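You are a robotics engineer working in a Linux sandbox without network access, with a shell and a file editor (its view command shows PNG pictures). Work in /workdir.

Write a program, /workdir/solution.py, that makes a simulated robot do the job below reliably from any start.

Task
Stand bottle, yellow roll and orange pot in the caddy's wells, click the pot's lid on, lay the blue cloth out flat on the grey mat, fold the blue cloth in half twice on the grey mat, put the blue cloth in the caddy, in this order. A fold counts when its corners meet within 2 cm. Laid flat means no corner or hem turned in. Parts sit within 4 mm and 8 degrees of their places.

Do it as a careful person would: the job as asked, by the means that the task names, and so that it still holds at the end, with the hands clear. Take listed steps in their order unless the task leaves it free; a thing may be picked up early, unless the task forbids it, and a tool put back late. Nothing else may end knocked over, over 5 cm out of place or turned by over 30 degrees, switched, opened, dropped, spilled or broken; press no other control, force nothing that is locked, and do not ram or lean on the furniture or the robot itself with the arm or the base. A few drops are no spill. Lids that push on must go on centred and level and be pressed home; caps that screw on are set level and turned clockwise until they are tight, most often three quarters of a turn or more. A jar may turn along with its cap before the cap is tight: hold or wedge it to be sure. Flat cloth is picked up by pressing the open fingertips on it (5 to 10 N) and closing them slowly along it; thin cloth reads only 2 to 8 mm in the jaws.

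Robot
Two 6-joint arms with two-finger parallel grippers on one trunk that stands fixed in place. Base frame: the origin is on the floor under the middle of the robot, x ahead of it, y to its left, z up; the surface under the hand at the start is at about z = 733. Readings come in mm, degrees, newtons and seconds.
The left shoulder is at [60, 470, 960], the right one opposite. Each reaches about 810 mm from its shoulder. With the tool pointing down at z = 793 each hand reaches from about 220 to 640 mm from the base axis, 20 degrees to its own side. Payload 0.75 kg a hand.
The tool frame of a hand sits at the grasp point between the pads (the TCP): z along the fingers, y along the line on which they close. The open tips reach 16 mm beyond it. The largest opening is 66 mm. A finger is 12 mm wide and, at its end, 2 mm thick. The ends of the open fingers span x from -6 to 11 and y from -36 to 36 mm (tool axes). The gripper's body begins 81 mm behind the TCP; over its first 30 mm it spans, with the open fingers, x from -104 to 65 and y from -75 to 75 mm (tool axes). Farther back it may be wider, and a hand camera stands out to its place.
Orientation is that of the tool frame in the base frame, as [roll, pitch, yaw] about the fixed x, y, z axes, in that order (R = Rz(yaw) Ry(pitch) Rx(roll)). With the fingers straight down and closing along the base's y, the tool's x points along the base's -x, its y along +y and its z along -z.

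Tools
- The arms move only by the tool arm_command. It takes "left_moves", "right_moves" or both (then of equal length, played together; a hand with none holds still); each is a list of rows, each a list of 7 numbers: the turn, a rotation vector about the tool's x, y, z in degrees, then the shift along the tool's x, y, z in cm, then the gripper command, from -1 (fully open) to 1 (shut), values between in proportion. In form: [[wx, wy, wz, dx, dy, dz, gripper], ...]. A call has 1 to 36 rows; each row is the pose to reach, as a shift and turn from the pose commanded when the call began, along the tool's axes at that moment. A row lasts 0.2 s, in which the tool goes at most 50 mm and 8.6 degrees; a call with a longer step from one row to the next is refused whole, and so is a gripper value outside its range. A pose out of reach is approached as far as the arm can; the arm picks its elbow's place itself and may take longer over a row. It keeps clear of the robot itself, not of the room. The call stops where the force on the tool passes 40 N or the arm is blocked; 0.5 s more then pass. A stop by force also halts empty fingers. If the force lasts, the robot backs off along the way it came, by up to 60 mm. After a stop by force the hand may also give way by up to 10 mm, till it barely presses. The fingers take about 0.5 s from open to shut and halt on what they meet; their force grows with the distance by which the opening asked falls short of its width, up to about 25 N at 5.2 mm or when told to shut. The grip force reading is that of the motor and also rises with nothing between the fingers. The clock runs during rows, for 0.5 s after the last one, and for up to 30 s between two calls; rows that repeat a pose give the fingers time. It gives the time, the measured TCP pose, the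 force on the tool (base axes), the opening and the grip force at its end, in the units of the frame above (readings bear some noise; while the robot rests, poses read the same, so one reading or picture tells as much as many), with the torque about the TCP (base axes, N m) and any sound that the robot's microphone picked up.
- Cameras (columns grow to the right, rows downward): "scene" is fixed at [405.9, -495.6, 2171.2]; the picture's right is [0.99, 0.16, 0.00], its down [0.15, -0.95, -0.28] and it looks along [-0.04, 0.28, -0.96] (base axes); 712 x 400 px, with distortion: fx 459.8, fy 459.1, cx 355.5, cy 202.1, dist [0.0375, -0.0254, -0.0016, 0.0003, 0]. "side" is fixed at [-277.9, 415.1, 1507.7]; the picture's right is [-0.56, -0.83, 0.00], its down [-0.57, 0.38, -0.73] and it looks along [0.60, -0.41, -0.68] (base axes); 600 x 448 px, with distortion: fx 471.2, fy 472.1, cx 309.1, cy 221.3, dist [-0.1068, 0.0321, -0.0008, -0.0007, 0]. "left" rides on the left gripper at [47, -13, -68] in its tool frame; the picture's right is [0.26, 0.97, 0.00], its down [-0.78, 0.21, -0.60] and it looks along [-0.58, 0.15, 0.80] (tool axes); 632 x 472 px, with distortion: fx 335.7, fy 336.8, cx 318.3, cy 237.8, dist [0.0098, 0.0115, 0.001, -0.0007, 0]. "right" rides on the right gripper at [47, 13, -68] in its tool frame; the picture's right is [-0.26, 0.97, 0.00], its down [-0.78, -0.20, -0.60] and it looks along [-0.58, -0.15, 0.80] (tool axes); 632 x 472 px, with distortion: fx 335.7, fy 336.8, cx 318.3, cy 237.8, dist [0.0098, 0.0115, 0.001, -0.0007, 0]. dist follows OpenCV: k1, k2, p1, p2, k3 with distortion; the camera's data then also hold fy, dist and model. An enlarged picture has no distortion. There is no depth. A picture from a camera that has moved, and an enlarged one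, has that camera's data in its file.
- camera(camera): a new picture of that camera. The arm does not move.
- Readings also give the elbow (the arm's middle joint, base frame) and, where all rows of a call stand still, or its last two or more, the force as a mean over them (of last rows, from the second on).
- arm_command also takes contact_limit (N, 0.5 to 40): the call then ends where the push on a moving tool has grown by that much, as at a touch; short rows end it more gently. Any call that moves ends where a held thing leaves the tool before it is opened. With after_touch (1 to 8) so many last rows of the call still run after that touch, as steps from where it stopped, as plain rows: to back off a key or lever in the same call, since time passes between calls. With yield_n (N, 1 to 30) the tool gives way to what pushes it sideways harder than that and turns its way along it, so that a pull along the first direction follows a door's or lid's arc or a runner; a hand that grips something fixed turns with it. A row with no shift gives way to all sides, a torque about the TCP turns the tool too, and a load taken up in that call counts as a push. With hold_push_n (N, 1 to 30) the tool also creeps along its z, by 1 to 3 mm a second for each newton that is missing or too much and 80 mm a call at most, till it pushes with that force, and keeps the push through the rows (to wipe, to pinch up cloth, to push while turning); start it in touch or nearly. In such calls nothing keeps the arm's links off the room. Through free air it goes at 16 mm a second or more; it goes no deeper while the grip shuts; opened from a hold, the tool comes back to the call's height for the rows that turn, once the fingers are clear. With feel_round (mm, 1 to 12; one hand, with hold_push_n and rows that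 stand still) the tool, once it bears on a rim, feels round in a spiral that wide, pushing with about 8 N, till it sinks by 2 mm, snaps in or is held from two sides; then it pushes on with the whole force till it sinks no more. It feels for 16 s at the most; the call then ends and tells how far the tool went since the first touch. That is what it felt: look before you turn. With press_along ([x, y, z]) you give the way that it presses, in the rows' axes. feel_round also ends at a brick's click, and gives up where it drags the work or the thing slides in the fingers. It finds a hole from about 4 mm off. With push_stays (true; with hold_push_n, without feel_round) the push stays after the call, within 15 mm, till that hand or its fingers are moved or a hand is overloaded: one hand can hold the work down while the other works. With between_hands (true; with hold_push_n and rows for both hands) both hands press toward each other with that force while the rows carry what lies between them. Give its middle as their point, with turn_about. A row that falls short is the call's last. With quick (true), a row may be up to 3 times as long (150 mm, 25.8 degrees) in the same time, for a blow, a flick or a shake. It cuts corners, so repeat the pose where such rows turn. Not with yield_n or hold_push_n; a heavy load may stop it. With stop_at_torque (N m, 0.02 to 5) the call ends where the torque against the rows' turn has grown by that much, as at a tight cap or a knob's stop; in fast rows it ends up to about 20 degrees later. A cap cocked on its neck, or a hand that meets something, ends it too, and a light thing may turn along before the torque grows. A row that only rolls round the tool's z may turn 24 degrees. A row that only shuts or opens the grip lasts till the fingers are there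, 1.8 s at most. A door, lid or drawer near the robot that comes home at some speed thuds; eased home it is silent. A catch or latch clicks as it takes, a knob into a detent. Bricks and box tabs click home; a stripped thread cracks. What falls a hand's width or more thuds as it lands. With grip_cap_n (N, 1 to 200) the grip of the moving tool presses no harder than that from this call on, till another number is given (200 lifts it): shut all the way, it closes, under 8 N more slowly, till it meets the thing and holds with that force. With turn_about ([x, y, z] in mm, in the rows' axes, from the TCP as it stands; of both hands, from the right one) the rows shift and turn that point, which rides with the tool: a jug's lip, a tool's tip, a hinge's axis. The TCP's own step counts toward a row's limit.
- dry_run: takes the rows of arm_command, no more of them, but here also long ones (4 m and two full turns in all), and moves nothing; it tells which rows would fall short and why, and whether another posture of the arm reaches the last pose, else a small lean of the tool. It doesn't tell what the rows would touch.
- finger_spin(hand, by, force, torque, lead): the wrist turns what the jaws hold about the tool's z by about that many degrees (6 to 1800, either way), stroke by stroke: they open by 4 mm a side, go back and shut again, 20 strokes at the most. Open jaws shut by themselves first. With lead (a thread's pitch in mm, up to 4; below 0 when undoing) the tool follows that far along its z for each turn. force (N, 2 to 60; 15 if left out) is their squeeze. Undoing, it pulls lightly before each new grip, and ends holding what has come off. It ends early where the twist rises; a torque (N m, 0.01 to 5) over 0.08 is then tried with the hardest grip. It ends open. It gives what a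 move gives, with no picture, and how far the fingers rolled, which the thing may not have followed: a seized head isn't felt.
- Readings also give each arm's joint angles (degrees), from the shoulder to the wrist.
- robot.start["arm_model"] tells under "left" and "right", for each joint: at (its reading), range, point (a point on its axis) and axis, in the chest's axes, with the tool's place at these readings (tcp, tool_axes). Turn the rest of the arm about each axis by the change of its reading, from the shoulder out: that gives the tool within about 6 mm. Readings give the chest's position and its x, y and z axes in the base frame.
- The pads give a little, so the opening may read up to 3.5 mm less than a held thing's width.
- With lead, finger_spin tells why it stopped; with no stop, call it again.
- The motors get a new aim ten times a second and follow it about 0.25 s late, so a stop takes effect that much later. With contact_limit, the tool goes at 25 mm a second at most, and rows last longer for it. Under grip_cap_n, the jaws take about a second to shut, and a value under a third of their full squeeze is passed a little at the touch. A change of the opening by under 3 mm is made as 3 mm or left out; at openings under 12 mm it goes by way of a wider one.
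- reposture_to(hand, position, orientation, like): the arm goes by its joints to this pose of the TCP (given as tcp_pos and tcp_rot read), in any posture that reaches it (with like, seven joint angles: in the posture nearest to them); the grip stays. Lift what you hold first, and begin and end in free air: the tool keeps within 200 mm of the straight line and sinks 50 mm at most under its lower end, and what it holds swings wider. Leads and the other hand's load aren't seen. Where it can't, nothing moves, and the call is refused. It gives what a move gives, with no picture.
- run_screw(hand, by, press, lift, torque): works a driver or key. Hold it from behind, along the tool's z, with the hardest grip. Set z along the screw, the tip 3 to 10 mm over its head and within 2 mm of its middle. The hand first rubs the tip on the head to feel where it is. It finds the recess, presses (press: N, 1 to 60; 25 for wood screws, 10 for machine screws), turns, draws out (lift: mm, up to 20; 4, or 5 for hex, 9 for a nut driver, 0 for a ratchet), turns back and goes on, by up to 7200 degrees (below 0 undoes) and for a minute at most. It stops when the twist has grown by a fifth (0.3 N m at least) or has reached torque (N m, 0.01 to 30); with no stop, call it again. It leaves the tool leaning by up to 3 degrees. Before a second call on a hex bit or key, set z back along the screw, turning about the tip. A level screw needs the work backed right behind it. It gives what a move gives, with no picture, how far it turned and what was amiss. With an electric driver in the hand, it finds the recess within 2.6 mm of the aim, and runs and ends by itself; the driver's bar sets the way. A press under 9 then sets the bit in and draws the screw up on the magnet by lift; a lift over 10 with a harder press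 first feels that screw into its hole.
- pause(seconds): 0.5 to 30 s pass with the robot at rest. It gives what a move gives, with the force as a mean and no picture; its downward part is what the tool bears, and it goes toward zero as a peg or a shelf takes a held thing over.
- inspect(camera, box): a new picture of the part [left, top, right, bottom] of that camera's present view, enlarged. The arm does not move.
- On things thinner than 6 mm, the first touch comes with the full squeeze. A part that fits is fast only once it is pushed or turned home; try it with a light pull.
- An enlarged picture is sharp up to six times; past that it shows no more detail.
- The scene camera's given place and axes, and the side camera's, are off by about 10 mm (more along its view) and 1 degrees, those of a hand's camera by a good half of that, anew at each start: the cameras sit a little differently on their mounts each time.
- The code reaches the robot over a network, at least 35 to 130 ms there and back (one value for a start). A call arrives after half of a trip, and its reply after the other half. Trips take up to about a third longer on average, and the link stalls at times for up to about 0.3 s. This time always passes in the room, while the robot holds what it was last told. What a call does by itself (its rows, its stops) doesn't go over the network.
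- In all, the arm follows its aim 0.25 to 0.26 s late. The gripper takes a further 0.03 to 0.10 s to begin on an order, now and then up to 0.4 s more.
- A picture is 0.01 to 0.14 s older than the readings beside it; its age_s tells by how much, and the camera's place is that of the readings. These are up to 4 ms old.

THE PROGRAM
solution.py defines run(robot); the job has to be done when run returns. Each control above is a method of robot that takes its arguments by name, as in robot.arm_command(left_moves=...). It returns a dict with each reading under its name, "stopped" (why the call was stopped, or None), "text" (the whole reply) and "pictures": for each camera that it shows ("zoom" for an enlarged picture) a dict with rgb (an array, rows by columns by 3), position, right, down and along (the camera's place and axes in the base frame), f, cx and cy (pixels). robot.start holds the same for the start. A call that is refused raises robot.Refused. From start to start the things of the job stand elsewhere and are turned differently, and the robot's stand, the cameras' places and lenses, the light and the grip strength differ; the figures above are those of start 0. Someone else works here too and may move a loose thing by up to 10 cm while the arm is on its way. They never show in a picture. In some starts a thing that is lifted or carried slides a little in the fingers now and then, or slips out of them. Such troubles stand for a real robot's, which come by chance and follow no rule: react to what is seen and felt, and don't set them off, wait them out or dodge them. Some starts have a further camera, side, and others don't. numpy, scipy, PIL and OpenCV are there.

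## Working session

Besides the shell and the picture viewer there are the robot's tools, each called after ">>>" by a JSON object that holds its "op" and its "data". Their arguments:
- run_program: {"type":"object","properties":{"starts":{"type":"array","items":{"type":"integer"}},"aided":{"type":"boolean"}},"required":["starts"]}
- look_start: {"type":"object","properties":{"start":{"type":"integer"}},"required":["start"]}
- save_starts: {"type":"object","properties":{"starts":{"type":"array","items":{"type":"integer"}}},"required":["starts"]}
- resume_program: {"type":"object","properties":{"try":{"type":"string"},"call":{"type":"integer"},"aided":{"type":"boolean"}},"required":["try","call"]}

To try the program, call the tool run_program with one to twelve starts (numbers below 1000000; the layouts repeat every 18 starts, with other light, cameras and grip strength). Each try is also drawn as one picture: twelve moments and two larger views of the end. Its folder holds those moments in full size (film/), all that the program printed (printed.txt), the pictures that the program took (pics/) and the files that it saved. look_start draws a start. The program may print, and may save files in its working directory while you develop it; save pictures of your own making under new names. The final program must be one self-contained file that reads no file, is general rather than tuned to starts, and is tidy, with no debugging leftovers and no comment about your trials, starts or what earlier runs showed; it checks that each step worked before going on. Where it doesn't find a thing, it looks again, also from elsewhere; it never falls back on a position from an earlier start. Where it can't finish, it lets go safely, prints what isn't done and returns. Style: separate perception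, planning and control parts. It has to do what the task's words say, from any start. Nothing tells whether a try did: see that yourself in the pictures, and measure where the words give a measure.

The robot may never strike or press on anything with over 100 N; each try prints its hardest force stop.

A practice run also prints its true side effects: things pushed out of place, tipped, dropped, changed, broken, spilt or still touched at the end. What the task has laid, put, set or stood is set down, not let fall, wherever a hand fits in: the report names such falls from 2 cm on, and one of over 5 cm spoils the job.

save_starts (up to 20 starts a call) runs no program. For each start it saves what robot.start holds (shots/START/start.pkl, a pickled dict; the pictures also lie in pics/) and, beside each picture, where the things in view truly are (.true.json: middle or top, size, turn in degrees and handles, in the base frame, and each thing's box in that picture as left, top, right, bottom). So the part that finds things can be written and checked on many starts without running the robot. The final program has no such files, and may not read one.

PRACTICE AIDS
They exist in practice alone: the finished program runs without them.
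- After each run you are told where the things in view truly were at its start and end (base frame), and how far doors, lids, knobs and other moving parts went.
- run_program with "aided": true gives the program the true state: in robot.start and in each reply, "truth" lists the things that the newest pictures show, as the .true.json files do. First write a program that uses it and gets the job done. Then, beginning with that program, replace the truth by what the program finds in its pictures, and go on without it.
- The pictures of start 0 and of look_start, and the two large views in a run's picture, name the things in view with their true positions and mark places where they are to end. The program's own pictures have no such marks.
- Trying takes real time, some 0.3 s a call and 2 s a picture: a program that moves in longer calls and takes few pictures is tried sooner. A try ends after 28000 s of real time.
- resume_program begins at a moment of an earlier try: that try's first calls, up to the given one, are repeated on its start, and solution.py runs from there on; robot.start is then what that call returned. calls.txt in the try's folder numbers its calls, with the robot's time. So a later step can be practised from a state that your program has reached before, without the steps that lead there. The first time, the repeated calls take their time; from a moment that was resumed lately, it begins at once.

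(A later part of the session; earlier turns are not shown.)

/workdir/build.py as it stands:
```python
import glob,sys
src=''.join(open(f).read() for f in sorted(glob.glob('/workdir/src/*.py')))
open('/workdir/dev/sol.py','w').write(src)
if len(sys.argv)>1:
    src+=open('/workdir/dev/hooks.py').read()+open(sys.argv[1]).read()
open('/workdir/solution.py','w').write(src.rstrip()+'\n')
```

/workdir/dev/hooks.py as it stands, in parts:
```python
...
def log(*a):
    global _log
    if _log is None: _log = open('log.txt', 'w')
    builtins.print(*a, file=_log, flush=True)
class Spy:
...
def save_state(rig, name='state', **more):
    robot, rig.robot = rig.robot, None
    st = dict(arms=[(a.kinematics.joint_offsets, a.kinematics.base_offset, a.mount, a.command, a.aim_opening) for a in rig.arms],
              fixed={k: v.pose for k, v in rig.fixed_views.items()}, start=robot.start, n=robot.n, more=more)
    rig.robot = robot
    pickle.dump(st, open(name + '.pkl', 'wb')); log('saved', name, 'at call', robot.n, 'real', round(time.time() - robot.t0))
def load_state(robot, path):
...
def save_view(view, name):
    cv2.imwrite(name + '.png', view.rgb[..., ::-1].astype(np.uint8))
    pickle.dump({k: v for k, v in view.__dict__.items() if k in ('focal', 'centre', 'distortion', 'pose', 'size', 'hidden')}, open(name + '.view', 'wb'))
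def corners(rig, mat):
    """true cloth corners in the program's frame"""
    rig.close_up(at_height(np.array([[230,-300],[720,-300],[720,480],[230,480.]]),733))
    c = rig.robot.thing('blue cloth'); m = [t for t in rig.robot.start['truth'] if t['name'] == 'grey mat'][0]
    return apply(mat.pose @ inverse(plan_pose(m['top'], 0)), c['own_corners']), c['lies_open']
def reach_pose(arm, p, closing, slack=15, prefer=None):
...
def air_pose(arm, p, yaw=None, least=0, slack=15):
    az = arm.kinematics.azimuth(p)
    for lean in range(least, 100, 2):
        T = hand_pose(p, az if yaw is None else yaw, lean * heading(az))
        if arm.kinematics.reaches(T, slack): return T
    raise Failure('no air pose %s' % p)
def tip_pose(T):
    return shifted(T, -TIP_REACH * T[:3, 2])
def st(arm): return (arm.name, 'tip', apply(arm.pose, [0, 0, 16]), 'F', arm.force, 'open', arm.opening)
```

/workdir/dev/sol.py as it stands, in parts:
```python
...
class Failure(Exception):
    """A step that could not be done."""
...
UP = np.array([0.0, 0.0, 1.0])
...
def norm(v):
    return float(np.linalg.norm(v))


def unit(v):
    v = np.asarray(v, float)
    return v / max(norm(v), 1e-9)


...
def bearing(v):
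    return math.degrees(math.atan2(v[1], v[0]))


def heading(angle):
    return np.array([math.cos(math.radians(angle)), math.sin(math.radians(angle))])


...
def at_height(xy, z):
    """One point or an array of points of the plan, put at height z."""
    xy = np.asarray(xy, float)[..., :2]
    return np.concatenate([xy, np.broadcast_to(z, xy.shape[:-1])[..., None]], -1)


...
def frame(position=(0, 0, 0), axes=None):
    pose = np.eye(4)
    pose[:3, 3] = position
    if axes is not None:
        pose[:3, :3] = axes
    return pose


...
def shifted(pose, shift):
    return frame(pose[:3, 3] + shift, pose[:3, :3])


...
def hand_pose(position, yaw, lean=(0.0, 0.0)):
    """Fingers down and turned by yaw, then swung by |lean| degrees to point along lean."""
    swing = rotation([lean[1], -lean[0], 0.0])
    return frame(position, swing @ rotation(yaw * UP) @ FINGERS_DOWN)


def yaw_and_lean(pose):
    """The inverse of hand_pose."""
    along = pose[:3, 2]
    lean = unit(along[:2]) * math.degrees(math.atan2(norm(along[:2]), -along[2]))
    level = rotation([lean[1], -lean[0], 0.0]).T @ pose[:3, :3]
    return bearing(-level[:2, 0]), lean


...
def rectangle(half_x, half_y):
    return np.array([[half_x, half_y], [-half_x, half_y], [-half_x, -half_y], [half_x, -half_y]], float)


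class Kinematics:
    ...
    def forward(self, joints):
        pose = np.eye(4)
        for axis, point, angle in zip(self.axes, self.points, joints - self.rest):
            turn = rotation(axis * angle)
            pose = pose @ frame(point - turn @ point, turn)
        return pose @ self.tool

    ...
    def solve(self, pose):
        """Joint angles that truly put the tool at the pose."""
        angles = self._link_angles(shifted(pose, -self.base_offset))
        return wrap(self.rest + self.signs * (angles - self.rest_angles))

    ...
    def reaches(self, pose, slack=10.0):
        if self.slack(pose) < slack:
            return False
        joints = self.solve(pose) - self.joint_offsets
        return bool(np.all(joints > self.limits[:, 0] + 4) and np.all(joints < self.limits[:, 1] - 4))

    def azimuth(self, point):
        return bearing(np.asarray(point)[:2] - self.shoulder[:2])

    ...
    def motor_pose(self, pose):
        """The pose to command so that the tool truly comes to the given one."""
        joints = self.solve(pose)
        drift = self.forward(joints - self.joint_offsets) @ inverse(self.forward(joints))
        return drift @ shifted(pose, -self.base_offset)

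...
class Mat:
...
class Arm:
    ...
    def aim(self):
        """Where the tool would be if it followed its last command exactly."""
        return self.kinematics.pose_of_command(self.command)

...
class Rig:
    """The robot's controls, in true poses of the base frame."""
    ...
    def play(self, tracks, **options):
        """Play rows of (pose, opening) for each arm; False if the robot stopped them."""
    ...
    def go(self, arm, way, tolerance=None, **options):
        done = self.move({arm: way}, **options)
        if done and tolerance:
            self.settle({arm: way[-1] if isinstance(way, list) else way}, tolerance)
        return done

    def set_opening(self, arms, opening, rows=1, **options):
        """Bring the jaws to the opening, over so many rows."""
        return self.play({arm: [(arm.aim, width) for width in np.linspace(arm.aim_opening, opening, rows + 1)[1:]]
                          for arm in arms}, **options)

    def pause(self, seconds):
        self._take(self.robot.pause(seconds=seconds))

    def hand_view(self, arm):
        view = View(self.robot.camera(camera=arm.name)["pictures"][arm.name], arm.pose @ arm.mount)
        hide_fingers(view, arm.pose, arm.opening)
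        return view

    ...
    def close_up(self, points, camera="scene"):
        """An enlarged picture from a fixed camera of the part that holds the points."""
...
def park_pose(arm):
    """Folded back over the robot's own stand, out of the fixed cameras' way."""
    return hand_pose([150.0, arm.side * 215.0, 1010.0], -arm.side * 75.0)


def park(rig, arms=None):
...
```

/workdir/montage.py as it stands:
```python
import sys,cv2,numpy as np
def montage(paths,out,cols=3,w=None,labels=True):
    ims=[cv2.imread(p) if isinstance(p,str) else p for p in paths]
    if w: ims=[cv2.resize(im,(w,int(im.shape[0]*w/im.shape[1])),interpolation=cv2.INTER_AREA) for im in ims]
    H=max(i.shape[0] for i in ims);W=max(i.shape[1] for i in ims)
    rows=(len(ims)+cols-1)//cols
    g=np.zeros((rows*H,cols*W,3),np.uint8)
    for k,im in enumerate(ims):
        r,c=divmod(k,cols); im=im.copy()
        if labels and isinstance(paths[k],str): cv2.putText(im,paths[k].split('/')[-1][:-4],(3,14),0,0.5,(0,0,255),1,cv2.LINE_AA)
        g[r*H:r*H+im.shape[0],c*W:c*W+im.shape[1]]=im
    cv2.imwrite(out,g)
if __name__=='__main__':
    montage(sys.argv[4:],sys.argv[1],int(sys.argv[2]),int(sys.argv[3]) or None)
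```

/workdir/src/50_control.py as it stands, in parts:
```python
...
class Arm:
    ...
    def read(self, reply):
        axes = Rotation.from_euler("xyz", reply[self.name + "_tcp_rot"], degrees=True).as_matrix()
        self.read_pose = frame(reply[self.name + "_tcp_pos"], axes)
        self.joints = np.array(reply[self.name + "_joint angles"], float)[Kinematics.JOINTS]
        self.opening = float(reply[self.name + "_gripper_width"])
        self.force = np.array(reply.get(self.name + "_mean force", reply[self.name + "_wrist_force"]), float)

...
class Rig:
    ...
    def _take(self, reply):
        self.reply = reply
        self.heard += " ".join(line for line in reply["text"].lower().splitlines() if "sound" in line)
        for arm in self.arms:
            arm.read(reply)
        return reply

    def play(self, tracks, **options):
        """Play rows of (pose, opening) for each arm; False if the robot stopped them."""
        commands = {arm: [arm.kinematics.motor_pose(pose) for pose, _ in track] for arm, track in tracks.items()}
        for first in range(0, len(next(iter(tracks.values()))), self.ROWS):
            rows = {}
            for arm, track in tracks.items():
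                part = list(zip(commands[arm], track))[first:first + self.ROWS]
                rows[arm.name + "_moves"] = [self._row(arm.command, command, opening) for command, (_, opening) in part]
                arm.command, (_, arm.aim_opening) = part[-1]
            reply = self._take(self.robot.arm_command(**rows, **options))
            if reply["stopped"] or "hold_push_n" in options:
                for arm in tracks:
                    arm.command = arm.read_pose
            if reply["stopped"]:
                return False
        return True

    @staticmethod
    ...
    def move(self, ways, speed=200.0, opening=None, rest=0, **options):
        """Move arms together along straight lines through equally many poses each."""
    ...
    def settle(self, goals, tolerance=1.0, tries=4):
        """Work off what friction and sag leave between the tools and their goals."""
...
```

```bash
cd /workdir; cat > last.sh <<'EOF'
d=$(ls -d /workdir/runs/* | tail -1); echo $d; cut -c1-${W:-220} $d/log.txt | tail -${N:-70}; tail -5 $d/printed.txt | cut -c1-300
f=$(ls $d/${1:-a}*.png 2>/dev/null); [ -n "$f" ] && python3 /workdir/montage.py /workdir/pics/m.png ${2:-3} ${3:-500} $f
EOF
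bash last.sh a 4 400
```

```text
/workdir/runs/006_start1
[[648.7 421.6 731. ]
 [643.4 332.6 731. ]
 [574.4 199.  734. ]
 [546.4 330.8 731. ]] 0.26
(-30.465544919459877, array([0., 0.]))
('left', 'tip', array([585.3, 218.4, 762.1]), 'F', array([-3.2,  1.7, -0.1]), 'open', 43.9)
('left', 'tip', array([588. , 217.8, 737.6]), 'F', array([-2.8,  0.7,  1.3]), 'open', 43.9)
-3 ('left', 'tip', array([586.2, 217.7, 733. ]), 'F', array([-4.4,  2.4,  3.8]), 'open', 43.9)
-8 ('left', 'tip', array([589.5, 215.8, 732.8]), 'F', array([-3.7,  1.7,  7.4]), 'open', 43.9)
-14 ('left', 'tip', array([591.5, 215.1, 732.7]), 'F', array([-2.8,  1.4, 11.1]), 'open', 43.9)
('left', 'tip', array([592.1, 215.8, 731.6]), 'F', array([-1.4,  0.3, 11.7]), 'open', 1.9) 7.8368988037109375
('left', 'tip', array([581.5, 221.2, 765.2]), 'F', array([ 1.2, -0.3, -1.8]), 'open', 1.9) 3.415266513824463
(array([[648.7, 421.6, 731. ],
       [643.4, 332.6, 731. ],
       [580.4, 198.1, 734. ],
       [540.3, 336.8, 732. ]]), 0.27)
('left', 'tip', array([ 442. ,   19. , 1178.5]), 'F', array([ 2.3, -2.3,  1.2]), 'open', 1.9) 10.430716276168823 (-50.09248068221064, array([ 37.9, -44.8]))
(array([[ 454.3,   80.1,  867. ],
       [ 478.2,  -32.7,  899. ],
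       [ 410.4,   67.7, 1124. ],
       [ 427.5,   58.9, 1045. ]]), 0.1)
(array([[ 474.3,   85.2,  870. ],
       [ 495.1,  -17.6,  899. ],
       [ 393.5,   54.6, 1124. ],
       [ 419.5,   58.8, 1046. ]]), 0.12)
(array([[ 464.3,   85.1,  869. ],
       [ 488.2,  -22.7,  899. ],
       [ 400.5,   60.6, 1123. ],
       [ 420.5,   57.8, 1046. ]]), 0.11)
saved state at call 57 real 47
```

View /workdir/pics/m.png

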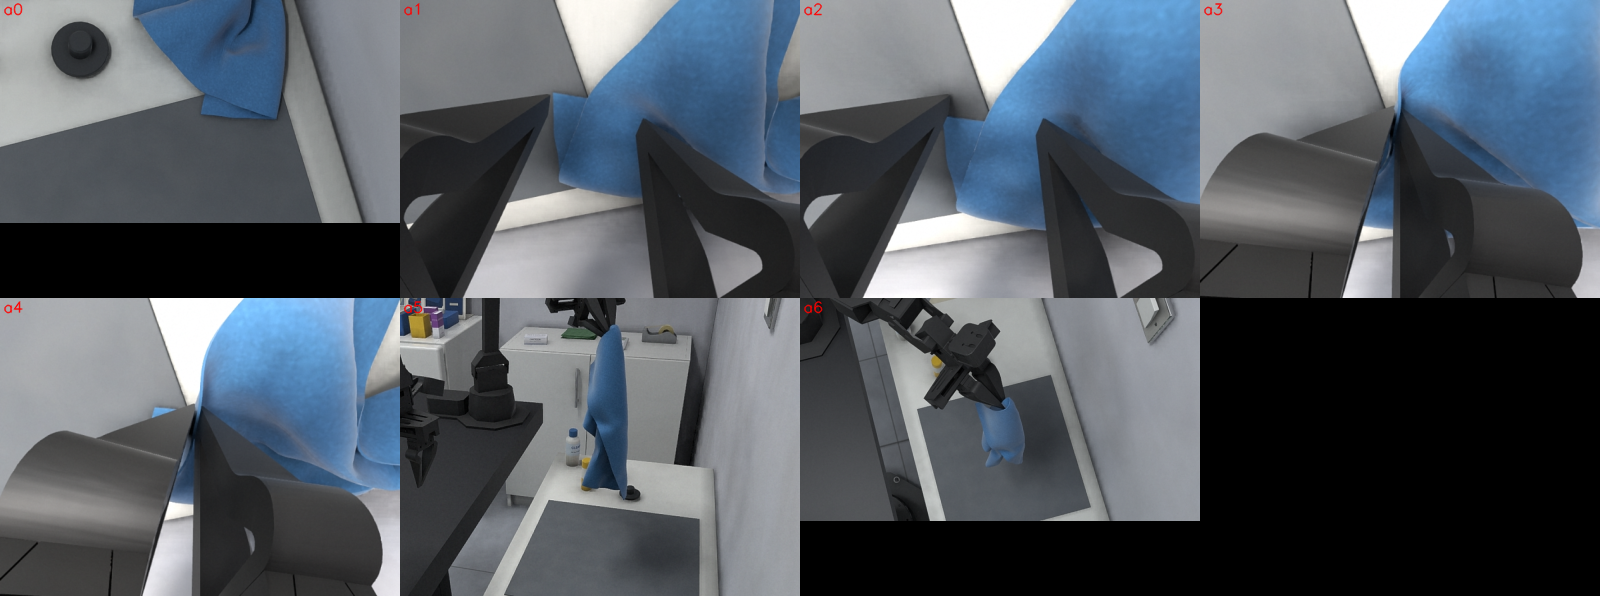

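```bash
cd /workdir; cat > dev/e3.py <<'EOF'
def run(robot):
    rig,more=load_state(robot,'/workdir/runs/006_start1/state.pkl');mat=Mat(*more['mat']);L,R=rig.arms
    rig.go(L,air_pose(L,[400,30,1260],least=80),speed=80,rest=3);log(st(L),L.joints)
    az=R.kinematics.azimuth([430,20])
    rig.go(R,[air_pose(R,at_height(R.kinematics.shoulder[:2]+430*heading(az),980)),air_pose(R,at_height(R.kinematics.shoulder[:2]+450*heading(az),950),least=90)],rest=2);log(st(R),R.joints)
    rig.pause(4)
    c,o=corners(rig,mat);log(c);k=c[:,2].argmin();p=c[k]+UP*22
    save_view(rig.hand_view(R),'a0')
    T=air_pose(R,p,least=90);T=shifted(T,-8*T[:3,2])
    rig.go(R,[shifted(T,-50*T[:3,2]),T],speed=80,tolerance=1.5);save_view(rig.hand_view(R),'a1')
    rig.set_opening([R],0,rows=3);log(st(R));save_view(rig.hand_view(R),'a2')
    rig.go(L,shifted(L.aim,[0,60,-120]));rig.set_opening([L],66,rows=2)
    rig.go(L,shifted(L.aim,-120*L.aim[:3,2]))
    az=L.kinematics.azimuth([350,0]);look=air_pose(L,at_height(L.kinematics.shoulder[:2]+400*heading(az),1000),least=90)
    rig.go(L,look)
    rig.go(R,air_pose(R,[330,-100,1180],least=30),speed=120);log(st(R),R.joints,yaw_and_lean(R.aim))
    rig.pause(3);log(corners(rig,mat))
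    save_view(rig.hand_view(L),'a3')
    box=[[330+i*120,-100+j*120,z] for i in(-1,1) for j in(-1,1) for z in(760,1200)]
    save_view(rig.close_up(box,'side'),'a4')
    save_state(rig,mat=more['mat'])
    for n,dy in enumerate((-90,0,90)):
        y=R.kinematics.azimuth([330,-100])+dy
        rig.go(R,air_pose(R,[330,-100,1180],yaw=y),speed=120);rig.pause(2);log(corners(rig,mat))
        save_view(rig.close_up(box,'side'),'a5%d'%n)
        rig.go(R,[air_pose(R,[480,30,1100],yaw=y),air_pose(R,[400,-60,880],yaw=y),air_pose(R,[300,-160,790],yaw=y)],speed=150);log(corners(rig,mat))
        save_view(rig.close_up(mat.corners),'a6%d'%n)
EOF
python3 build.py dev/e3.py
```

```text
(no output)
```

>>> {"op": "resume_program", "data": {"try": "006_start1", "call": 27, "aided": true}}

```text
start 1: the program crashed; ended at 51 s after 6 calls; force stops 0; side effects: none; picture: runs/007_start1/film.png
truly, at the start (base frame, mm): caddy middle [464.0, -336.0, 745.0], turned 50.0 degrees; small cleaner bottle middle [307.0, 428.0, 782.0], turned 63.0 degrees; bag roll middle [372.0, 295.0, 772.0], turned 105.0 degrees; shard pot middle [396.0, 380.0, 760.0], turned -47.0 degrees; shard pot lid middle [486.0, 284.0, 743.0], turned 111.0 degrees; blue cloth middle [630.0, 314.0, 751.0], its own corners [[656.0, 418.0, 731.0], [650.0, 329.0, 731.0], [580.0, 196.0, 734.0], [553.0, 328.0, 731.0]], 26% lying open; grey mat top [475.0, 29.0, 733.0], turned -90.0 degrees; caddy top [491.0, -358.0, 734.0], turned 50.0 degrees
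truly, at the end (base frame, mm): caddy middle [464.0, -336.0, 745.0], turned 50.0 degrees; small cleaner bottle middle [307.0, 428.0, 782.0], turned 63.0 degrees; bag roll middle [372.0, 295.0, 772.0], turned 105.0 degrees; shard pot middle [396.0, 380.0, 760.0], turned -47.0 degrees; shard pot lid middle [486.0, 284.0, 743.0], turned 111.0 degrees; blue cloth middle [630.0, 314.0, 751.0], its own corners [[656.0, 418.0, 731.0], [650.0, 329.0, 731.0], [580.0, 196.0, 734.0], [553.0, 328.0, 731.0]], 26% lying open; grey mat top [475.0, 29.0, 733.0], turned -90.0 degrees; caddy top [491.0, -358.0, 734.0], turned 50.0 degrees
Traceback (most recent call last):
  File "solution.py", line 870, in run
    T=air_pose(R,p,least=90);T=shifted(T,-8*T[:3,2])
  File "solution.py", line 858, in air_pose
    raise Failure('no air pose %s' % p)
<run_path>.Failure: no air pose [648.7 421.6 753. ]
```

```bash
cd /workdir; tail -3 runs/006_start1/calls.txt; bash last.sh a 4 450
```

```text
55 72.5 s pause
56 72.5 s inspect
57 72.6 s inspect
/workdir/runs/007_start1
('left', 'tip', array([ 138.2,  171.2, 1030.5]), 'F', array([ 0.7,  0.1, -1.3]), 'open', 0.0) [ 73.5 -21.1 115.2   2.5  67.4  -2.9]
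('right', 'tip', array([ 539.2, -105.8,  795.5]), 'F', array([-3.2, -3.2,  6.5]), 'open', 66.0) [  52.7   61.    87.5 -121.    72.3  154.5]
[[648.7 421.6 731. ]
 [643.4 332.6 731. ]
 [574.4 199.  734. ]
 [546.4 330.8 731. ]]
  File "solution.py", line 870, in run
    T=air_pose(R,p,least=90);T=shifted(T,-8*T[:3,2])
  File "solution.py", line 858, in air_pose
    raise Failure('no air pose %s' % p)
<run_path>.Failure: no air pose [648.7 421.6 753. ]
```

>>> {"op": "resume_program", "data": {"try": "006_start1", "call": 57, "aided": true}}

```text
start 1: the program ran to its end; ended at 130 s after 41 calls; force stops 0; side effects: none; picture: runs/008_start1/film.png
truly, at the start (base frame, mm): caddy middle [464.0, -336.0, 745.0], turned 50.0 degrees; small cleaner bottle middle [307.0, 428.0, 782.0], turned 63.0 degrees; bag roll middle [372.0, 295.0, 772.0], turned 105.0 degrees; shard pot middle [396.0, 380.0, 760.0], turned -47.0 degrees; shard pot lid middle [486.0, 284.0, 743.0], turned 111.0 degrees; blue cloth middle [630.0, 314.0, 751.0], its own corners [[656.0, 418.0, 731.0], [650.0, 329.0, 731.0], [580.0, 196.0, 734.0], [553.0, 328.0, 731.0]], 26% lying open; grey mat top [475.0, 29.0, 733.0], turned -90.0 degrees; caddy top [491.0, -358.0, 734.0], turned 50.0 degrees
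truly, at the end (base frame, mm): caddy middle [464.0, -336.0, 745.0], turned 50.0 degrees; small cleaner bottle middle [307.0, 428.0, 782.0], turned 63.0 degrees; bag roll middle [372.0, 295.0, 772.0], turned 105.0 degrees; shard pot middle [396.0, 380.0, 760.0], turned -47.0 degrees; shard pot lid middle [486.0, 284.0, 743.0], turned 111.0 degrees; blue cloth middle [434.0, 33.0, 752.0], its own corners [[407.0, 3.0, 750.0], [529.0, -27.0, 737.0], [352.0, -17.0, 736.0], [400.0, -37.0, 734.0]], 27% lying open; grey mat top [475.0, 29.0, 733.0], turned -90.0 degrees; caddy top [491.0, -358.0, 734.0], turned 50.0 degrees
```

```bash
cd /workdir; bash last.sh a 4 450
```

```text
/workdir/runs/008_start1
('left', 'tip', array([ 414.3,   15.3, 1246.3]), 'F', array([ 1.8, -3. ,  1.5]), 'open', 1.9) [52.4  1.5 82.2 -0.4 16.2  0.1]
('right', 'tip', array([342.3, -97.3, 957. ]), 'F', array([0.4, 0.4, 1. ]), 'open', 66.0) [ 51.7  15.8 142.    1.8 -68.4   0.3]
[[ 443.4   76.   939. ]
 [ 466.2  -29.8  971. ]
 [ 374.5   59.4 1187. ]
 [ 397.7   38.6 1110. ]]
('right', 'tip', array([449.2,  83.2, 960.1]), 'F', array([-1.7, -2. ,  0.9]), 'open', 0.0)
   [text] 72 ['left hand out of reach, approached as far as the arm can: row 5 (row 5: joint 4, 6 at its end (1 is at the shoulder); short by 25.0 mm and 2.0 degrees)']
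   [text] 73 ["right hand out of reach, approached as far as the arm can: row 5 (row 5: the arm can't take that pose from this posture; short by 4.0 mm and 1.0 degrees)"]
('right', 'tip', array([ 404.3,   24. , 1028.9]), 'F', array([ 1.6,  1.8, -2. ]), 'open', 0.0) [ 53.7  13.8 100.8  -7.7  -2.    9.7] (53.88064366695459, array([17.7, 24.2]))
(array([[402.9,   4.7, 750. ],
       [525.2, -24.4, 737. ],
       [348.1, -15.8, 736. ],
       [396.3, -35.4, 734. ]]), 0.27)
saved state at call 77 real 67
(array([[402.9,   4.7, 750. ],
       [525.2, -24.4, 737. ],
       [348.1, -15.8, 736. ],
       [396.3, -35.4, 734. ]]), 0.27)
   [text] 82 ['right hand out of reach, approached as far as the arm can: row 8 (row 8: the arm is stretched; short by 12.0 mm and 2.0 degrees)']
(array([[402.9,   4.7, 750. ],
       [525.2, -24.4, 737. ],
       [348.1, -15.8, 736. ],
       [396.3, -35.4, 734. ]]), 0.27)
   [text] 85 ["right hand out of reach, approached as far as the arm can: row 4 (row 4: the arm can't take that pose from this posture; short by 19.0 mm and 4.0 degrees)"]
(array([[402.9,   4.7, 750. ],
       [525.2, -24.4, 737. ],
       [348.1, -15.8, 736. ],
       [396.3, -35.4, 734. ]]), 0.27)
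   [text] 89 ["right hand out of reach, approached as far as the arm can: row 1 (row 1: the arm can't take that pose from this posture; short by 22.0 mm and 3.0 degrees)"]
(array([[402.9,   4.7, 750. ],
       [525.2, -24.4, 737. ],
       [348.1, -15.8, 736. ],
       [396.3, -35.4, 734. ]]), 0.27)
(array([[402.9,   4.7, 750. ],
       [525.2, -24.4, 737. ],
       [348.1, -15.8, 736. ],
       [396.3, -35.4, 734. ]]), 0.27)
   [text] 96 ["right hand out of reach, approached as far as the arm can: row 23 (row 23: the arm can't take that pose from this posture; short by 7.0 mm and 0.0 degrees)"]
(array([[402.9,   4.7, 750. ],
       [525.2, -24.4, 737. ],
       [348.1, -15.8, 736. ],
       [396.3, -35.4, 734. ]]), 0.27)
```

View /workdir/pics/m.png

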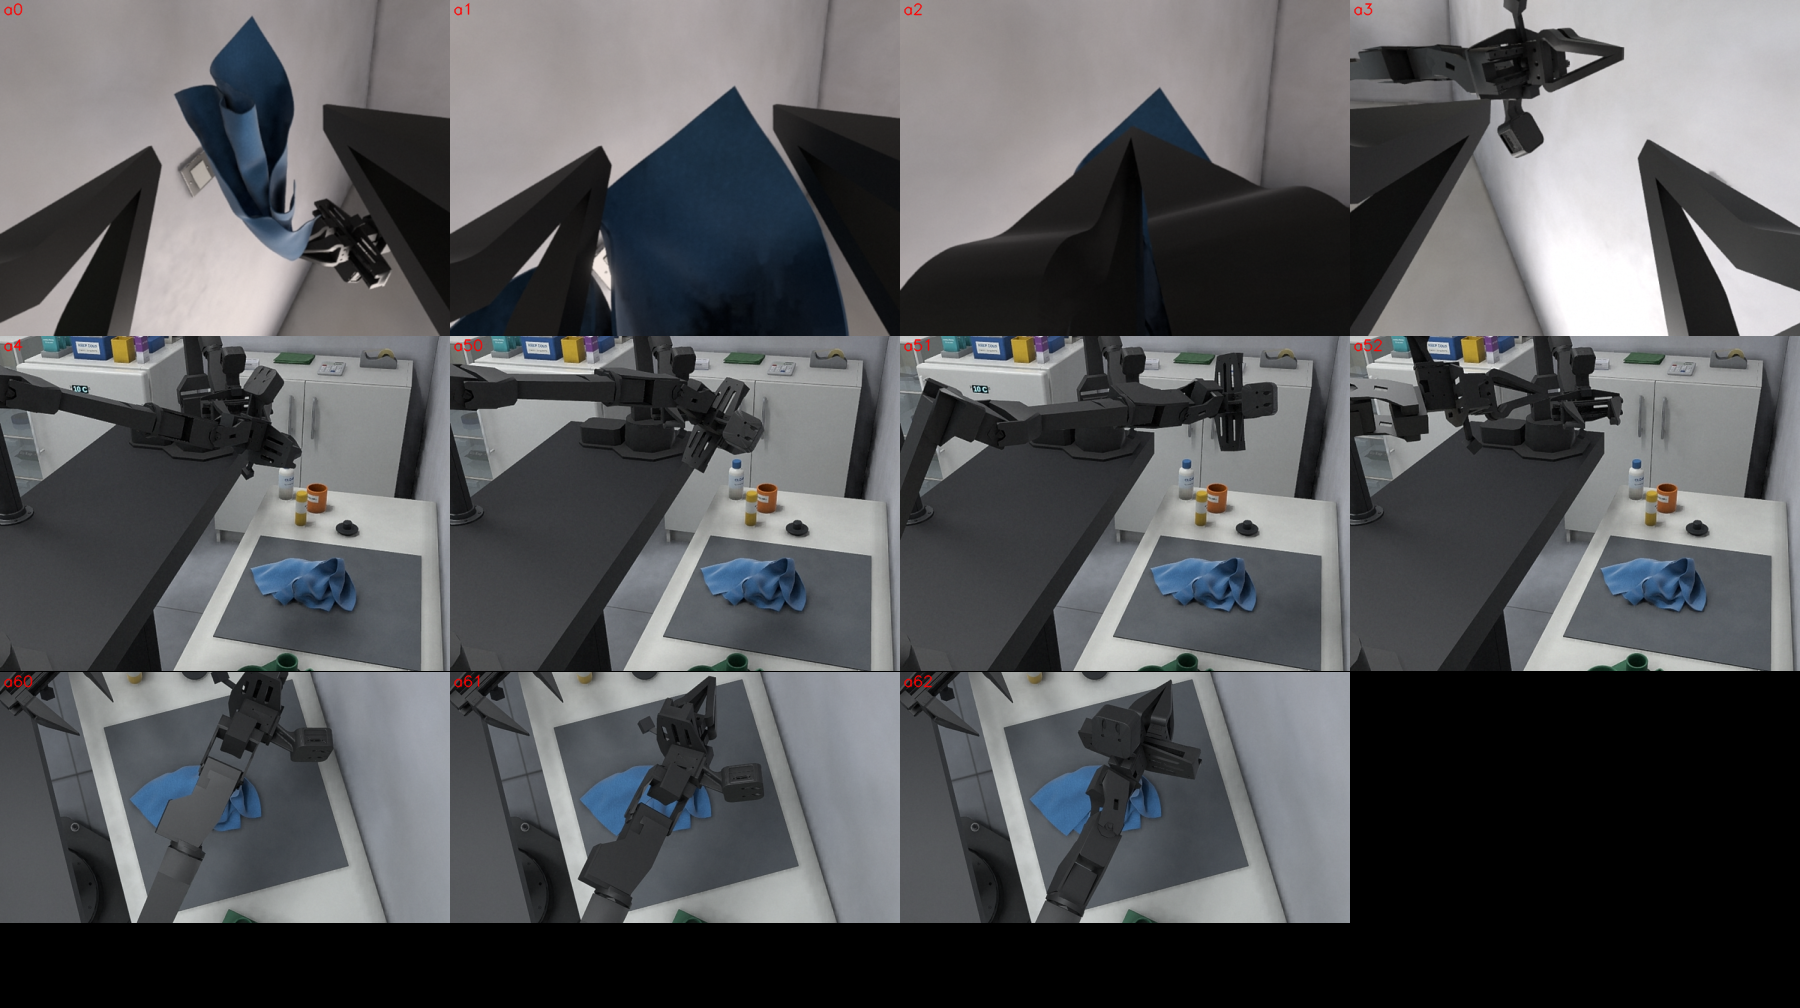

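```bash
cd /workdir; python3 - <<'EOF'
import re
s=open('src/50_control.py').read()
s=s.replace('''            if reply["stopped"] or "hold_push_n" in options:
                for arm in tracks:
                    arm.command = arm.read_pose
            if reply["stopped"]:
                return False
        return True
''','''            cut_short = bool(reply["stopped"]) or "out of reach" in reply["text"]
            for arm in tracks:
                if reply["stopped"] or "hold_push_n" in options or arm.name + " hand out of reach" in reply["text"]:
                    arm.command = arm.read_pose
            if cut_short:
                return False
        return True

    def reposture(self, arm, pose):
        """Go to the pose by the joints, ending elbow up with the wrist unflipped."""
        command = arm.kinematics.motor_pose(pose)
        like = np.insert(arm.kinematics.solve(pose), 2, 0.0)
        angles = Rotation.from_matrix(command[:3, :3]).as_euler("xyz", degrees=True)
        self._take(self.robot.reposture_to(hand=arm.name, position=command[:3, 3].tolist(),
                                           orientation=angles.tolist(), like=like.tolist()))
        arm.command = command
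''')
open('src/50_control.py','w').write(s)
EOF
cat >> dev/hooks.py <<'EOF'
def pinch(rig, spots, opening=40, depth=9, rows=6, tag=None):
    Ts = {}
    for a, (p, closing) in spots.items():
        T = reach_pose(a, at_height(p, 749), closing); Ts[a] = tip_pose(frame(at_height(p, 733), T[:3, :3]))
    rig.move({a: [shifted(a.aim, UP * max(0, 830 - a.aim[2, 3])), shifted(T, UP * 90), shifted(T, UP * 22)] for a, T in Ts.items()}, opening=opening)
    rig.settle({a: shifted(T, UP * 22) for a, T in Ts.items()}, 1.5)
    rig.move({a: shifted(a.aim, -UP * (22 + depth)) for a, T in Ts.items()}, speed=50)
    for a in Ts:
        log('  pressed', st(a), 'want', spots[a][0], 'lean', norm(yaw_and_lean(Ts[a])[1]))
        if tag: save_view(rig.hand_view(a), tag + '0' + a.name)
    rig.set_opening(list(Ts), 0, rows=rows)
    rig.move({a: shifted(T, UP * 40) for a, T in Ts.items()}, speed=80)
    for a in Ts:
        log('  lifted', st(a))
        if tag: save_view(rig.hand_view(a), tag + '1' + a.name)
    return Ts
def down_pose(arm, p, yaw=None, slack=15):
    az = arm.kinematics.azimuth(p)
    for lean in range(0, 100, 2):
        T = tip_pose(hand_pose(p, az if yaw is None else yaw, lean * heading(az)))
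        if arm.kinematics.reaches(T, slack): return T
    raise Failure('no pose %s' % p)
def shot(rig, mat, name, pad=30):
    save_view(rig.close_up(np.concatenate([mat.corners + d for d in at_height(rectangle(pad, pad), 0)])), name)
EOF
cat > dev/e4.py <<'EOF'
def run(robot):
    rig,more=load_state(robot,'/workdir/runs/008_start1/state.pkl');mat=Mat(*more['mat']);L,R=rig.arms
    for a in(L,R): rig.reposture(a,park_pose(a));log(st(a),a.joints)
    c,o=corners(rig,mat);log(c);save_view(rig.close_up([[320,-70,733],[570,130,733],[320,130,733],[570,-70,733]]),'a0')
    save_state(rig,'s0',mat=more['mat'])
    inw=unit([1,.15]);pinch(rig,{R:(c[2][:2]+12*inw,bearing(inw))},tag='a1');log(corners(rig,mat))
    y0=yaw_and_lean(R.aim)[0];log(y0)
    box=[[330+i*120,-100+j*120,z] for i in(-1,1) for j in(-1,1) for z in(740,1150)]
    for n,dy in enumerate((-90,0,90)):
        y=R.kinematics.azimuth([330,-100])+dy
        rig.go(R,[down_pose(R,[340,-80,900],yaw=y),down_pose(R,[350,-80,1130],yaw=y)],speed=150);rig.pause(2);log(corners(rig,mat),R.joints)
        save_view(rig.close_up(box,'side'),'a5%d'%n)
        rig.go(R,[down_pose(R,[460,30,1090],yaw=y),down_pose(R,[400,-60,860],yaw=y),down_pose(R,[300,-190,770],yaw=y)],speed=150);log(corners(rig,mat),R.joints)
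        shot(rig,mat,'a6%d'%n)
    save_state(rig,mat=more['mat'])
EOF
python3 build.py dev/e4.py
```

```text
(no output)
```

>>> {"op": "resume_program", "data": {"try": "008_start1", "call": 77, "aided": true}}

```text
start 1: the program ran to its end; ended at 161 s after 37 calls; force stops 0; side effects: none; picture: runs/009_start1/film.png
truly, at the start (base frame, mm): caddy middle [464.0, -336.0, 745.0], turned 50.0 degrees; small cleaner bottle middle [307.0, 428.0, 782.0], turned 63.0 degrees; bag roll middle [372.0, 295.0, 772.0], turned 105.0 degrees; shard pot middle [396.0, 380.0, 760.0], turned -47.0 degrees; shard pot lid middle [486.0, 284.0, 743.0], turned 111.0 degrees; blue cloth middle [630.0, 314.0, 751.0], its own corners [[656.0, 418.0, 731.0], [650.0, 329.0, 731.0], [580.0, 196.0, 734.0], [553.0, 328.0, 731.0]], 26% lying open; grey mat top [475.0, 29.0, 733.0], turned -90.0 degrees; caddy top [491.0, -358.0, 734.0], turned 50.0 degrees
truly, at the end (base frame, mm): caddy middle [464.0, -336.0, 745.0], turned 50.0 degrees; small cleaner bottle middle [307.0, 428.0, 782.0], turned 63.0 degrees; bag roll middle [372.0, 295.0, 772.0], turned 105.0 degrees; shard pot middle [396.0, 380.0, 760.0], turned -47.0 degrees; shard pot lid middle [486.0, 284.0, 743.0], turned 111.0 degrees; blue cloth middle [435.0, 33.0, 752.0], its own corners [[409.0, 8.0, 748.0], [529.0, -27.0, 737.0], [352.0, -17.0, 736.0], [407.0, -36.0, 739.0]], 27% lying open; grey mat top [475.0, 29.0, 733.0], turned -90.0 degrees; caddy top [491.0, -358.0, 734.0], turned 50.0 degrees; blue tablet carton middle [268.0, -555.0, 738.0], turned 3.0 degrees; green tablet carton middle [128.0, -555.0, 738.0], turned -2.0 degrees
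```

```bash
cd /workdir; bash last.sh a 3 560
```

```text
/workdir/runs/009_start1
('left', 'tip', array([149.3, 219.1, 984.5]), 'F', array([-0.3,  0. , -1.2]), 'open', 65.8) [ 70.7 -14.7 116.7  -0.8  78.4  -3.9]
('right', 'tip', array([ 151.7, -215.1,  989. ]), 'F', array([0.9, 2.2, 0. ]), 'open', 0.0) [ 69.  -15.1 116.4   1.5  80.   -4.3]
[[402.9   4.7 750. ]
 [525.2 -24.4 737. ]
 [348.1 -15.8 736. ]
 [396.3 -35.4 734. ]]
saved s0 at call 82 real 6
  pressed ('right', 'tip', array([363.2,  -9.2, 741.1]), 'F', array([0.9, 0. , 1. ]), 'open', 40.1) want [360. -14.] lean 0.0
  lifted ('right', 'tip', array([355.4, -20.7, 752.6]), 'F', array([ 2.6,  3.1, -1.1]), 'open', 0.0)
(array([[404.9,   9.7, 748. ],
       [525.2, -24.4, 737. ],
       [348.1, -15.8, 736. ],
       [403.2, -34.3, 739. ]]), 0.27)
98.53074492825077
(array([[404.9,   9.7, 748. ],
       [525.2, -24.4, 737. ],
       [348.1, -15.8, 736. ],
       [403.2, -34.3, 739. ]]), 0.27) [ 52.2  25.   39.6   1.9 107.1  90. ]
(array([[404.9,   9.7, 748. ],
       [525.2, -24.4, 737. ],
       [348.1, -15.8, 736. ],
       [403.2, -34.3, 739. ]]), 0.27) [ 48.2  24.4 115.6   2.   42.2  85.3]
(array([[404.9,   9.7, 748. ],
       [525.2, -24.4, 737. ],
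       [348.1, -15.8, 736. ],
       [403.2, -34.3, 739. ]]), 0.27) [ 52.3  25.   39.3   1.7 107.6  -0.1]
(array([[404.9,   9.7, 748. ],
       [525.2, -24.4, 737. ],
       [348.1, -15.8, 736. ],
       [403.2, -34.3, 739. ]]), 0.27) [ 48.2  24.5 115.7   1.7  42.   -4.4]
(array([[404.9,   9.7, 748. ],
       [525.2, -24.4, 737. ],
       [348.1, -15.8, 736. ],
       [403.2, -34.3, 739. ]]), 0.27) [ 52.5  24.7  39.9   1.5 106.9 -90. ]
(array([[404.9,   9.7, 748. ],
       [525.2, -24.4, 737. ],
       [348.1, -15.8, 736. ],
       [403.2, -34.3, 739. ]]), 0.27) [ 48.2  24.4 115.7   1.8  41.9 -94.7]
saved state at call 114 real 51
```

View /workdir/pics/m.png

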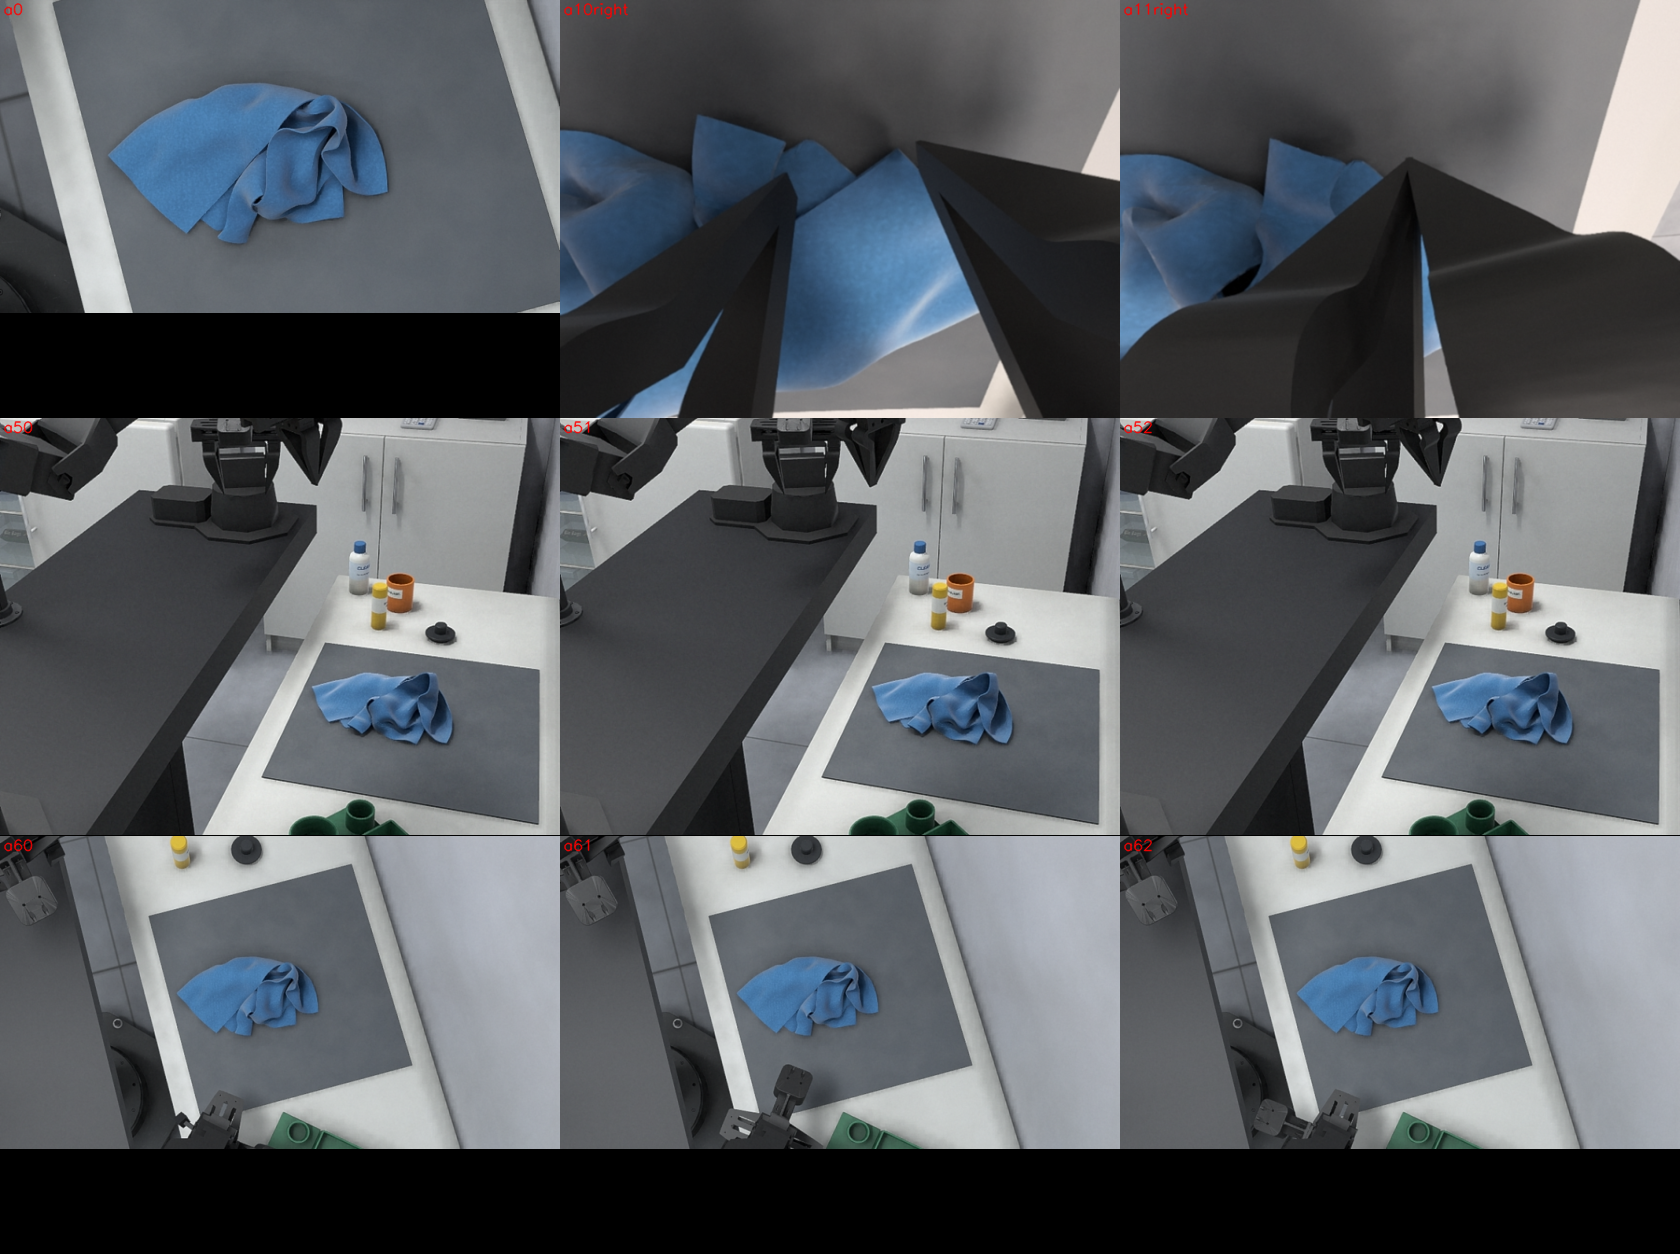

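```bash
cd /workdir; cat > dev/e5.py <<'EOF'
def run(robot):
    robot=Spy(robot);rig=Rig(robot);np.set_printoptions(precision=2)
    rng=np.random.default_rng(0);D=[]
    park(rig)
    for a in rig.arms:
        k=a.kinematics
        for base in ([350,a.side*330,930],[480,a.side*90,880]):
            T=air_pose(a,base,slack=40);rig.go(a,T);q=k.solve(T)
            for i in range(14):
                size=rng.choice([.15,.4,1,3]);q2=q+rng.choice([-1,1],6)*size*rng.uniform(.5,1,6)
                n=rng.choice([1,3]);q0=k.solve(a.read_pose)
                rig.play({a:[(k.forward(q+(q2-q)*(j+1)/n),66) for j in range(n)]})
                m=k.solve(a.read_pose);rig.pause(.5);m2=k.solve(a.read_pose);rig.pause(2);m3=k.solve(a.read_pose)
                D.append((a.name,base,q,q2,q0,m,m2,m3,n,a.force));q=q2
        park(rig,[a])
    pickle.dump(D,open('fr.pkl','wb'))
EOF
python3 build.py dev/e5.py
```

```text
(no output)
```

>>> {"op": "run_program", "data": {"starts": [8]}}

```text
start 8: the program crashed; ended at 110 s after 70 calls; force stops 0; side effects: none; picture: runs/010_start8/film.png
truly, at the start (base frame, mm): caddy middle [515.0, -335.0, 745.0], turned 37.0 degrees; small cleaner bottle middle [411.0, 319.0, 782.0], turned 70.0 degrees; bag roll middle [332.0, 289.0, 772.0], turned -10.0 degrees; shard pot middle [301.0, 433.0, 760.0], turned -74.0 degrees; shard pot lid middle [457.0, 411.0, 743.0], turned -1.0 degrees; blue cloth middle [657.0, 312.0, 744.0], its own corners [[666.0, 401.0, 731.0], [626.0, 334.0, 731.0], [616.0, 170.0, 734.0], [688.0, 308.0, 752.0]], 21% lying open; grey mat top [475.0, 29.0, 733.0], turned -90.0 degrees; caddy top [537.0, -363.0, 734.0], turned 37.0 degrees
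truly, at the end (base frame, mm): caddy middle [515.0, -335.0, 745.0], turned 37.0 degrees; small cleaner bottle middle [411.0, 319.0, 782.0], turned 70.0 degrees; bag roll middle [332.0, 289.0, 772.0], turned -10.0 degrees; shard pot middle [301.0, 433.0, 760.0], turned -74.0 degrees; shard pot lid middle [457.0, 411.0, 743.0], turned -1.0 degrees; blue cloth middle [657.0, 312.0, 744.0], its own corners [[666.0, 401.0, 731.0], [626.0, 334.0, 731.0], [616.0, 170.0, 734.0], [688.0, 308.0, 752.0]], 21% lying open; grey mat top [475.0, 29.0, 733.0], turned -90.0 degrees; caddy top [537.0, -363.0, 734.0], turned 37.0 degrees; blue tablet carton middle [268.0, -555.0, 738.0], turned 3.0 degrees
Traceback (most recent call last):
  File "solution.py", line 907, in run
    rig.play({a:[(k.forward(q+(q2-q)*(j+1)/n),66) for j in range(n)]})
    ~~~~~~~~^^^^^^^^^^^^^^^^^^^^^^^^^^^^^^^^^^^^^^^^^^^^^^^^^^^^^^^^^^
  File "solution.py", line 647, in play
    reply = self._take(self.robot.arm_command(**rows, **options))
                       ~~~~~~~~~~~~~~~~~~~~~~^^^^^^^^^^^^^^^^^^^
  File "solution.py", line 819, in g
    r = f(**k); s.n += 1; s.last = r
Refused: row 1 steps farther than a row can; nothing moved
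```

```bash
cd /workdir; python3 - <<'EOF'
import pickle,numpy as np,glob
np.set_printoptions(precision=2,suppress=True,linewidth=200)
D=pickle.load(open(sorted(glob.glob('runs/*/fr.pkl'))[-1],'rb'))
for j in (1,2):
  print('joint',j)
  for n,b,q,q2,q0,m,m2,m3,k,F in D[:28]:
    print('%5.2f n%d before %5.2f  moved %5.2f  lag %5.2f %5.2f %5.2f'%(q2[j]-q[j],k,q[j]-q0[j],m[j]-q0[j],q2[j]-m[j],q2[j]-m2[j],q2[j]-m3[j]))
for part in (D[:14],D[14:28],D[28:42],D[42:]):
  for col in (5,7):
    L=np.array([d[3]-d[col] for d in part]);M=np.array([d[5]-d[4] for d in part])
    print([ '%5.2f %5.2f'%(np.mean(L[M[:,j]>.15,j]),np.mean(L[M[:,j]<-.15,j])) for j in range(6)])
EOF
```

```text
Traceback (most recent call last):
  File "<stdin>", line 3, in <module>
IndexError: list index out of range
```

```bash
cd /workdir; sed -i 's/n=rng.choice(\[1,3\]);/n=rng.choice([1,3]) if size<2 else 3;/' dev/e5.py; python3 build.py dev/e5.py
```

```text
(no output)
```

>>> {"op": "run_program", "data": {"starts": [8], "aided": true}}

```text
start 8: the program ran to its end; ended at 283 s after 175 calls; force stops 0; side effects: none; picture: runs/011_start8/film.png
truly, at the start (base frame, mm): caddy middle [515.0, -335.0, 745.0], turned 37.0 degrees; small cleaner bottle middle [411.0, 319.0, 782.0], turned 70.0 degrees; bag roll middle [332.0, 289.0, 772.0], turned -10.0 degrees; shard pot middle [301.0, 433.0, 760.0], turned -74.0 degrees; shard pot lid middle [457.0, 411.0, 743.0], turned -1.0 degrees; blue cloth middle [657.0, 312.0, 744.0], its own corners [[666.0, 401.0, 731.0], [626.0, 334.0, 731.0], [616.0, 170.0, 734.0], [688.0, 308.0, 752.0]], 21% lying open; grey mat top [475.0, 29.0, 733.0], turned -90.0 degrees; caddy top [537.0, -363.0, 734.0], turned 37.0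 degrees
truly, at the end (base frame, mm): caddy middle [515.0, -335.0, 745.0], turned 37.0 degrees; small cleaner bottle middle [411.0, 319.0, 782.0], turned 70.0 degrees; bag roll middle [332.0, 289.0, 772.0], turned -10.0 degrees; shard pot middle [301.0, 433.0, 760.0], turned -74.0 degrees; shard pot lid middle [457.0, 411.0, 743.0], turned -1.0 degrees; blue cloth middle [657.0, 312.0, 744.0], its own corners [[666.0, 401.0, 731.0], [626.0, 334.0, 731.0], [616.0, 170.0, 734.0], [688.0, 308.0, 752.0]], 21% lying open; grey mat top [475.0, 29.0, 733.0], turned -90.0 degrees; caddy top [537.0, -363.0, 734.0], turned 37.0 degrees; blue tablet carton middle [268.0, -555.0, 738.0], turned 3.0 degrees
truly, parts that move: white order box left lid wing turns from 90 (shut) to 0 (open) degrees: 0 at the start, 0 to 0 on the way, 0 at the end; white order box left back ear turns from 90 (shut) to 0 (open) degrees: 0 at the start, 0 to 0 on the way, 0 at the end; white order box left side turns from 90 (shut) to 0 (open) degrees: 0 at the start, 0 to 0 on the way, 0 at the end; white order box left front ear turns from 90 (shut) to 0 (open) degrees: -0 at the start, -0 to -0 on the way, -0 at the end; white order box lid turns from 90 (shut) to 0 (open) degrees: -0 at the start, -0 to -0 on the way, -0 at the end; white order box lid flap turns from 90 (shut) to 0 (open) degrees: 0 at the start, 0 to 0 on the way, 0 at the end; white order box back wall turns from 90 (shut) to 0 (open) degrees: -0 at the start, -0 to -0 on the way, -0 at the end
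```

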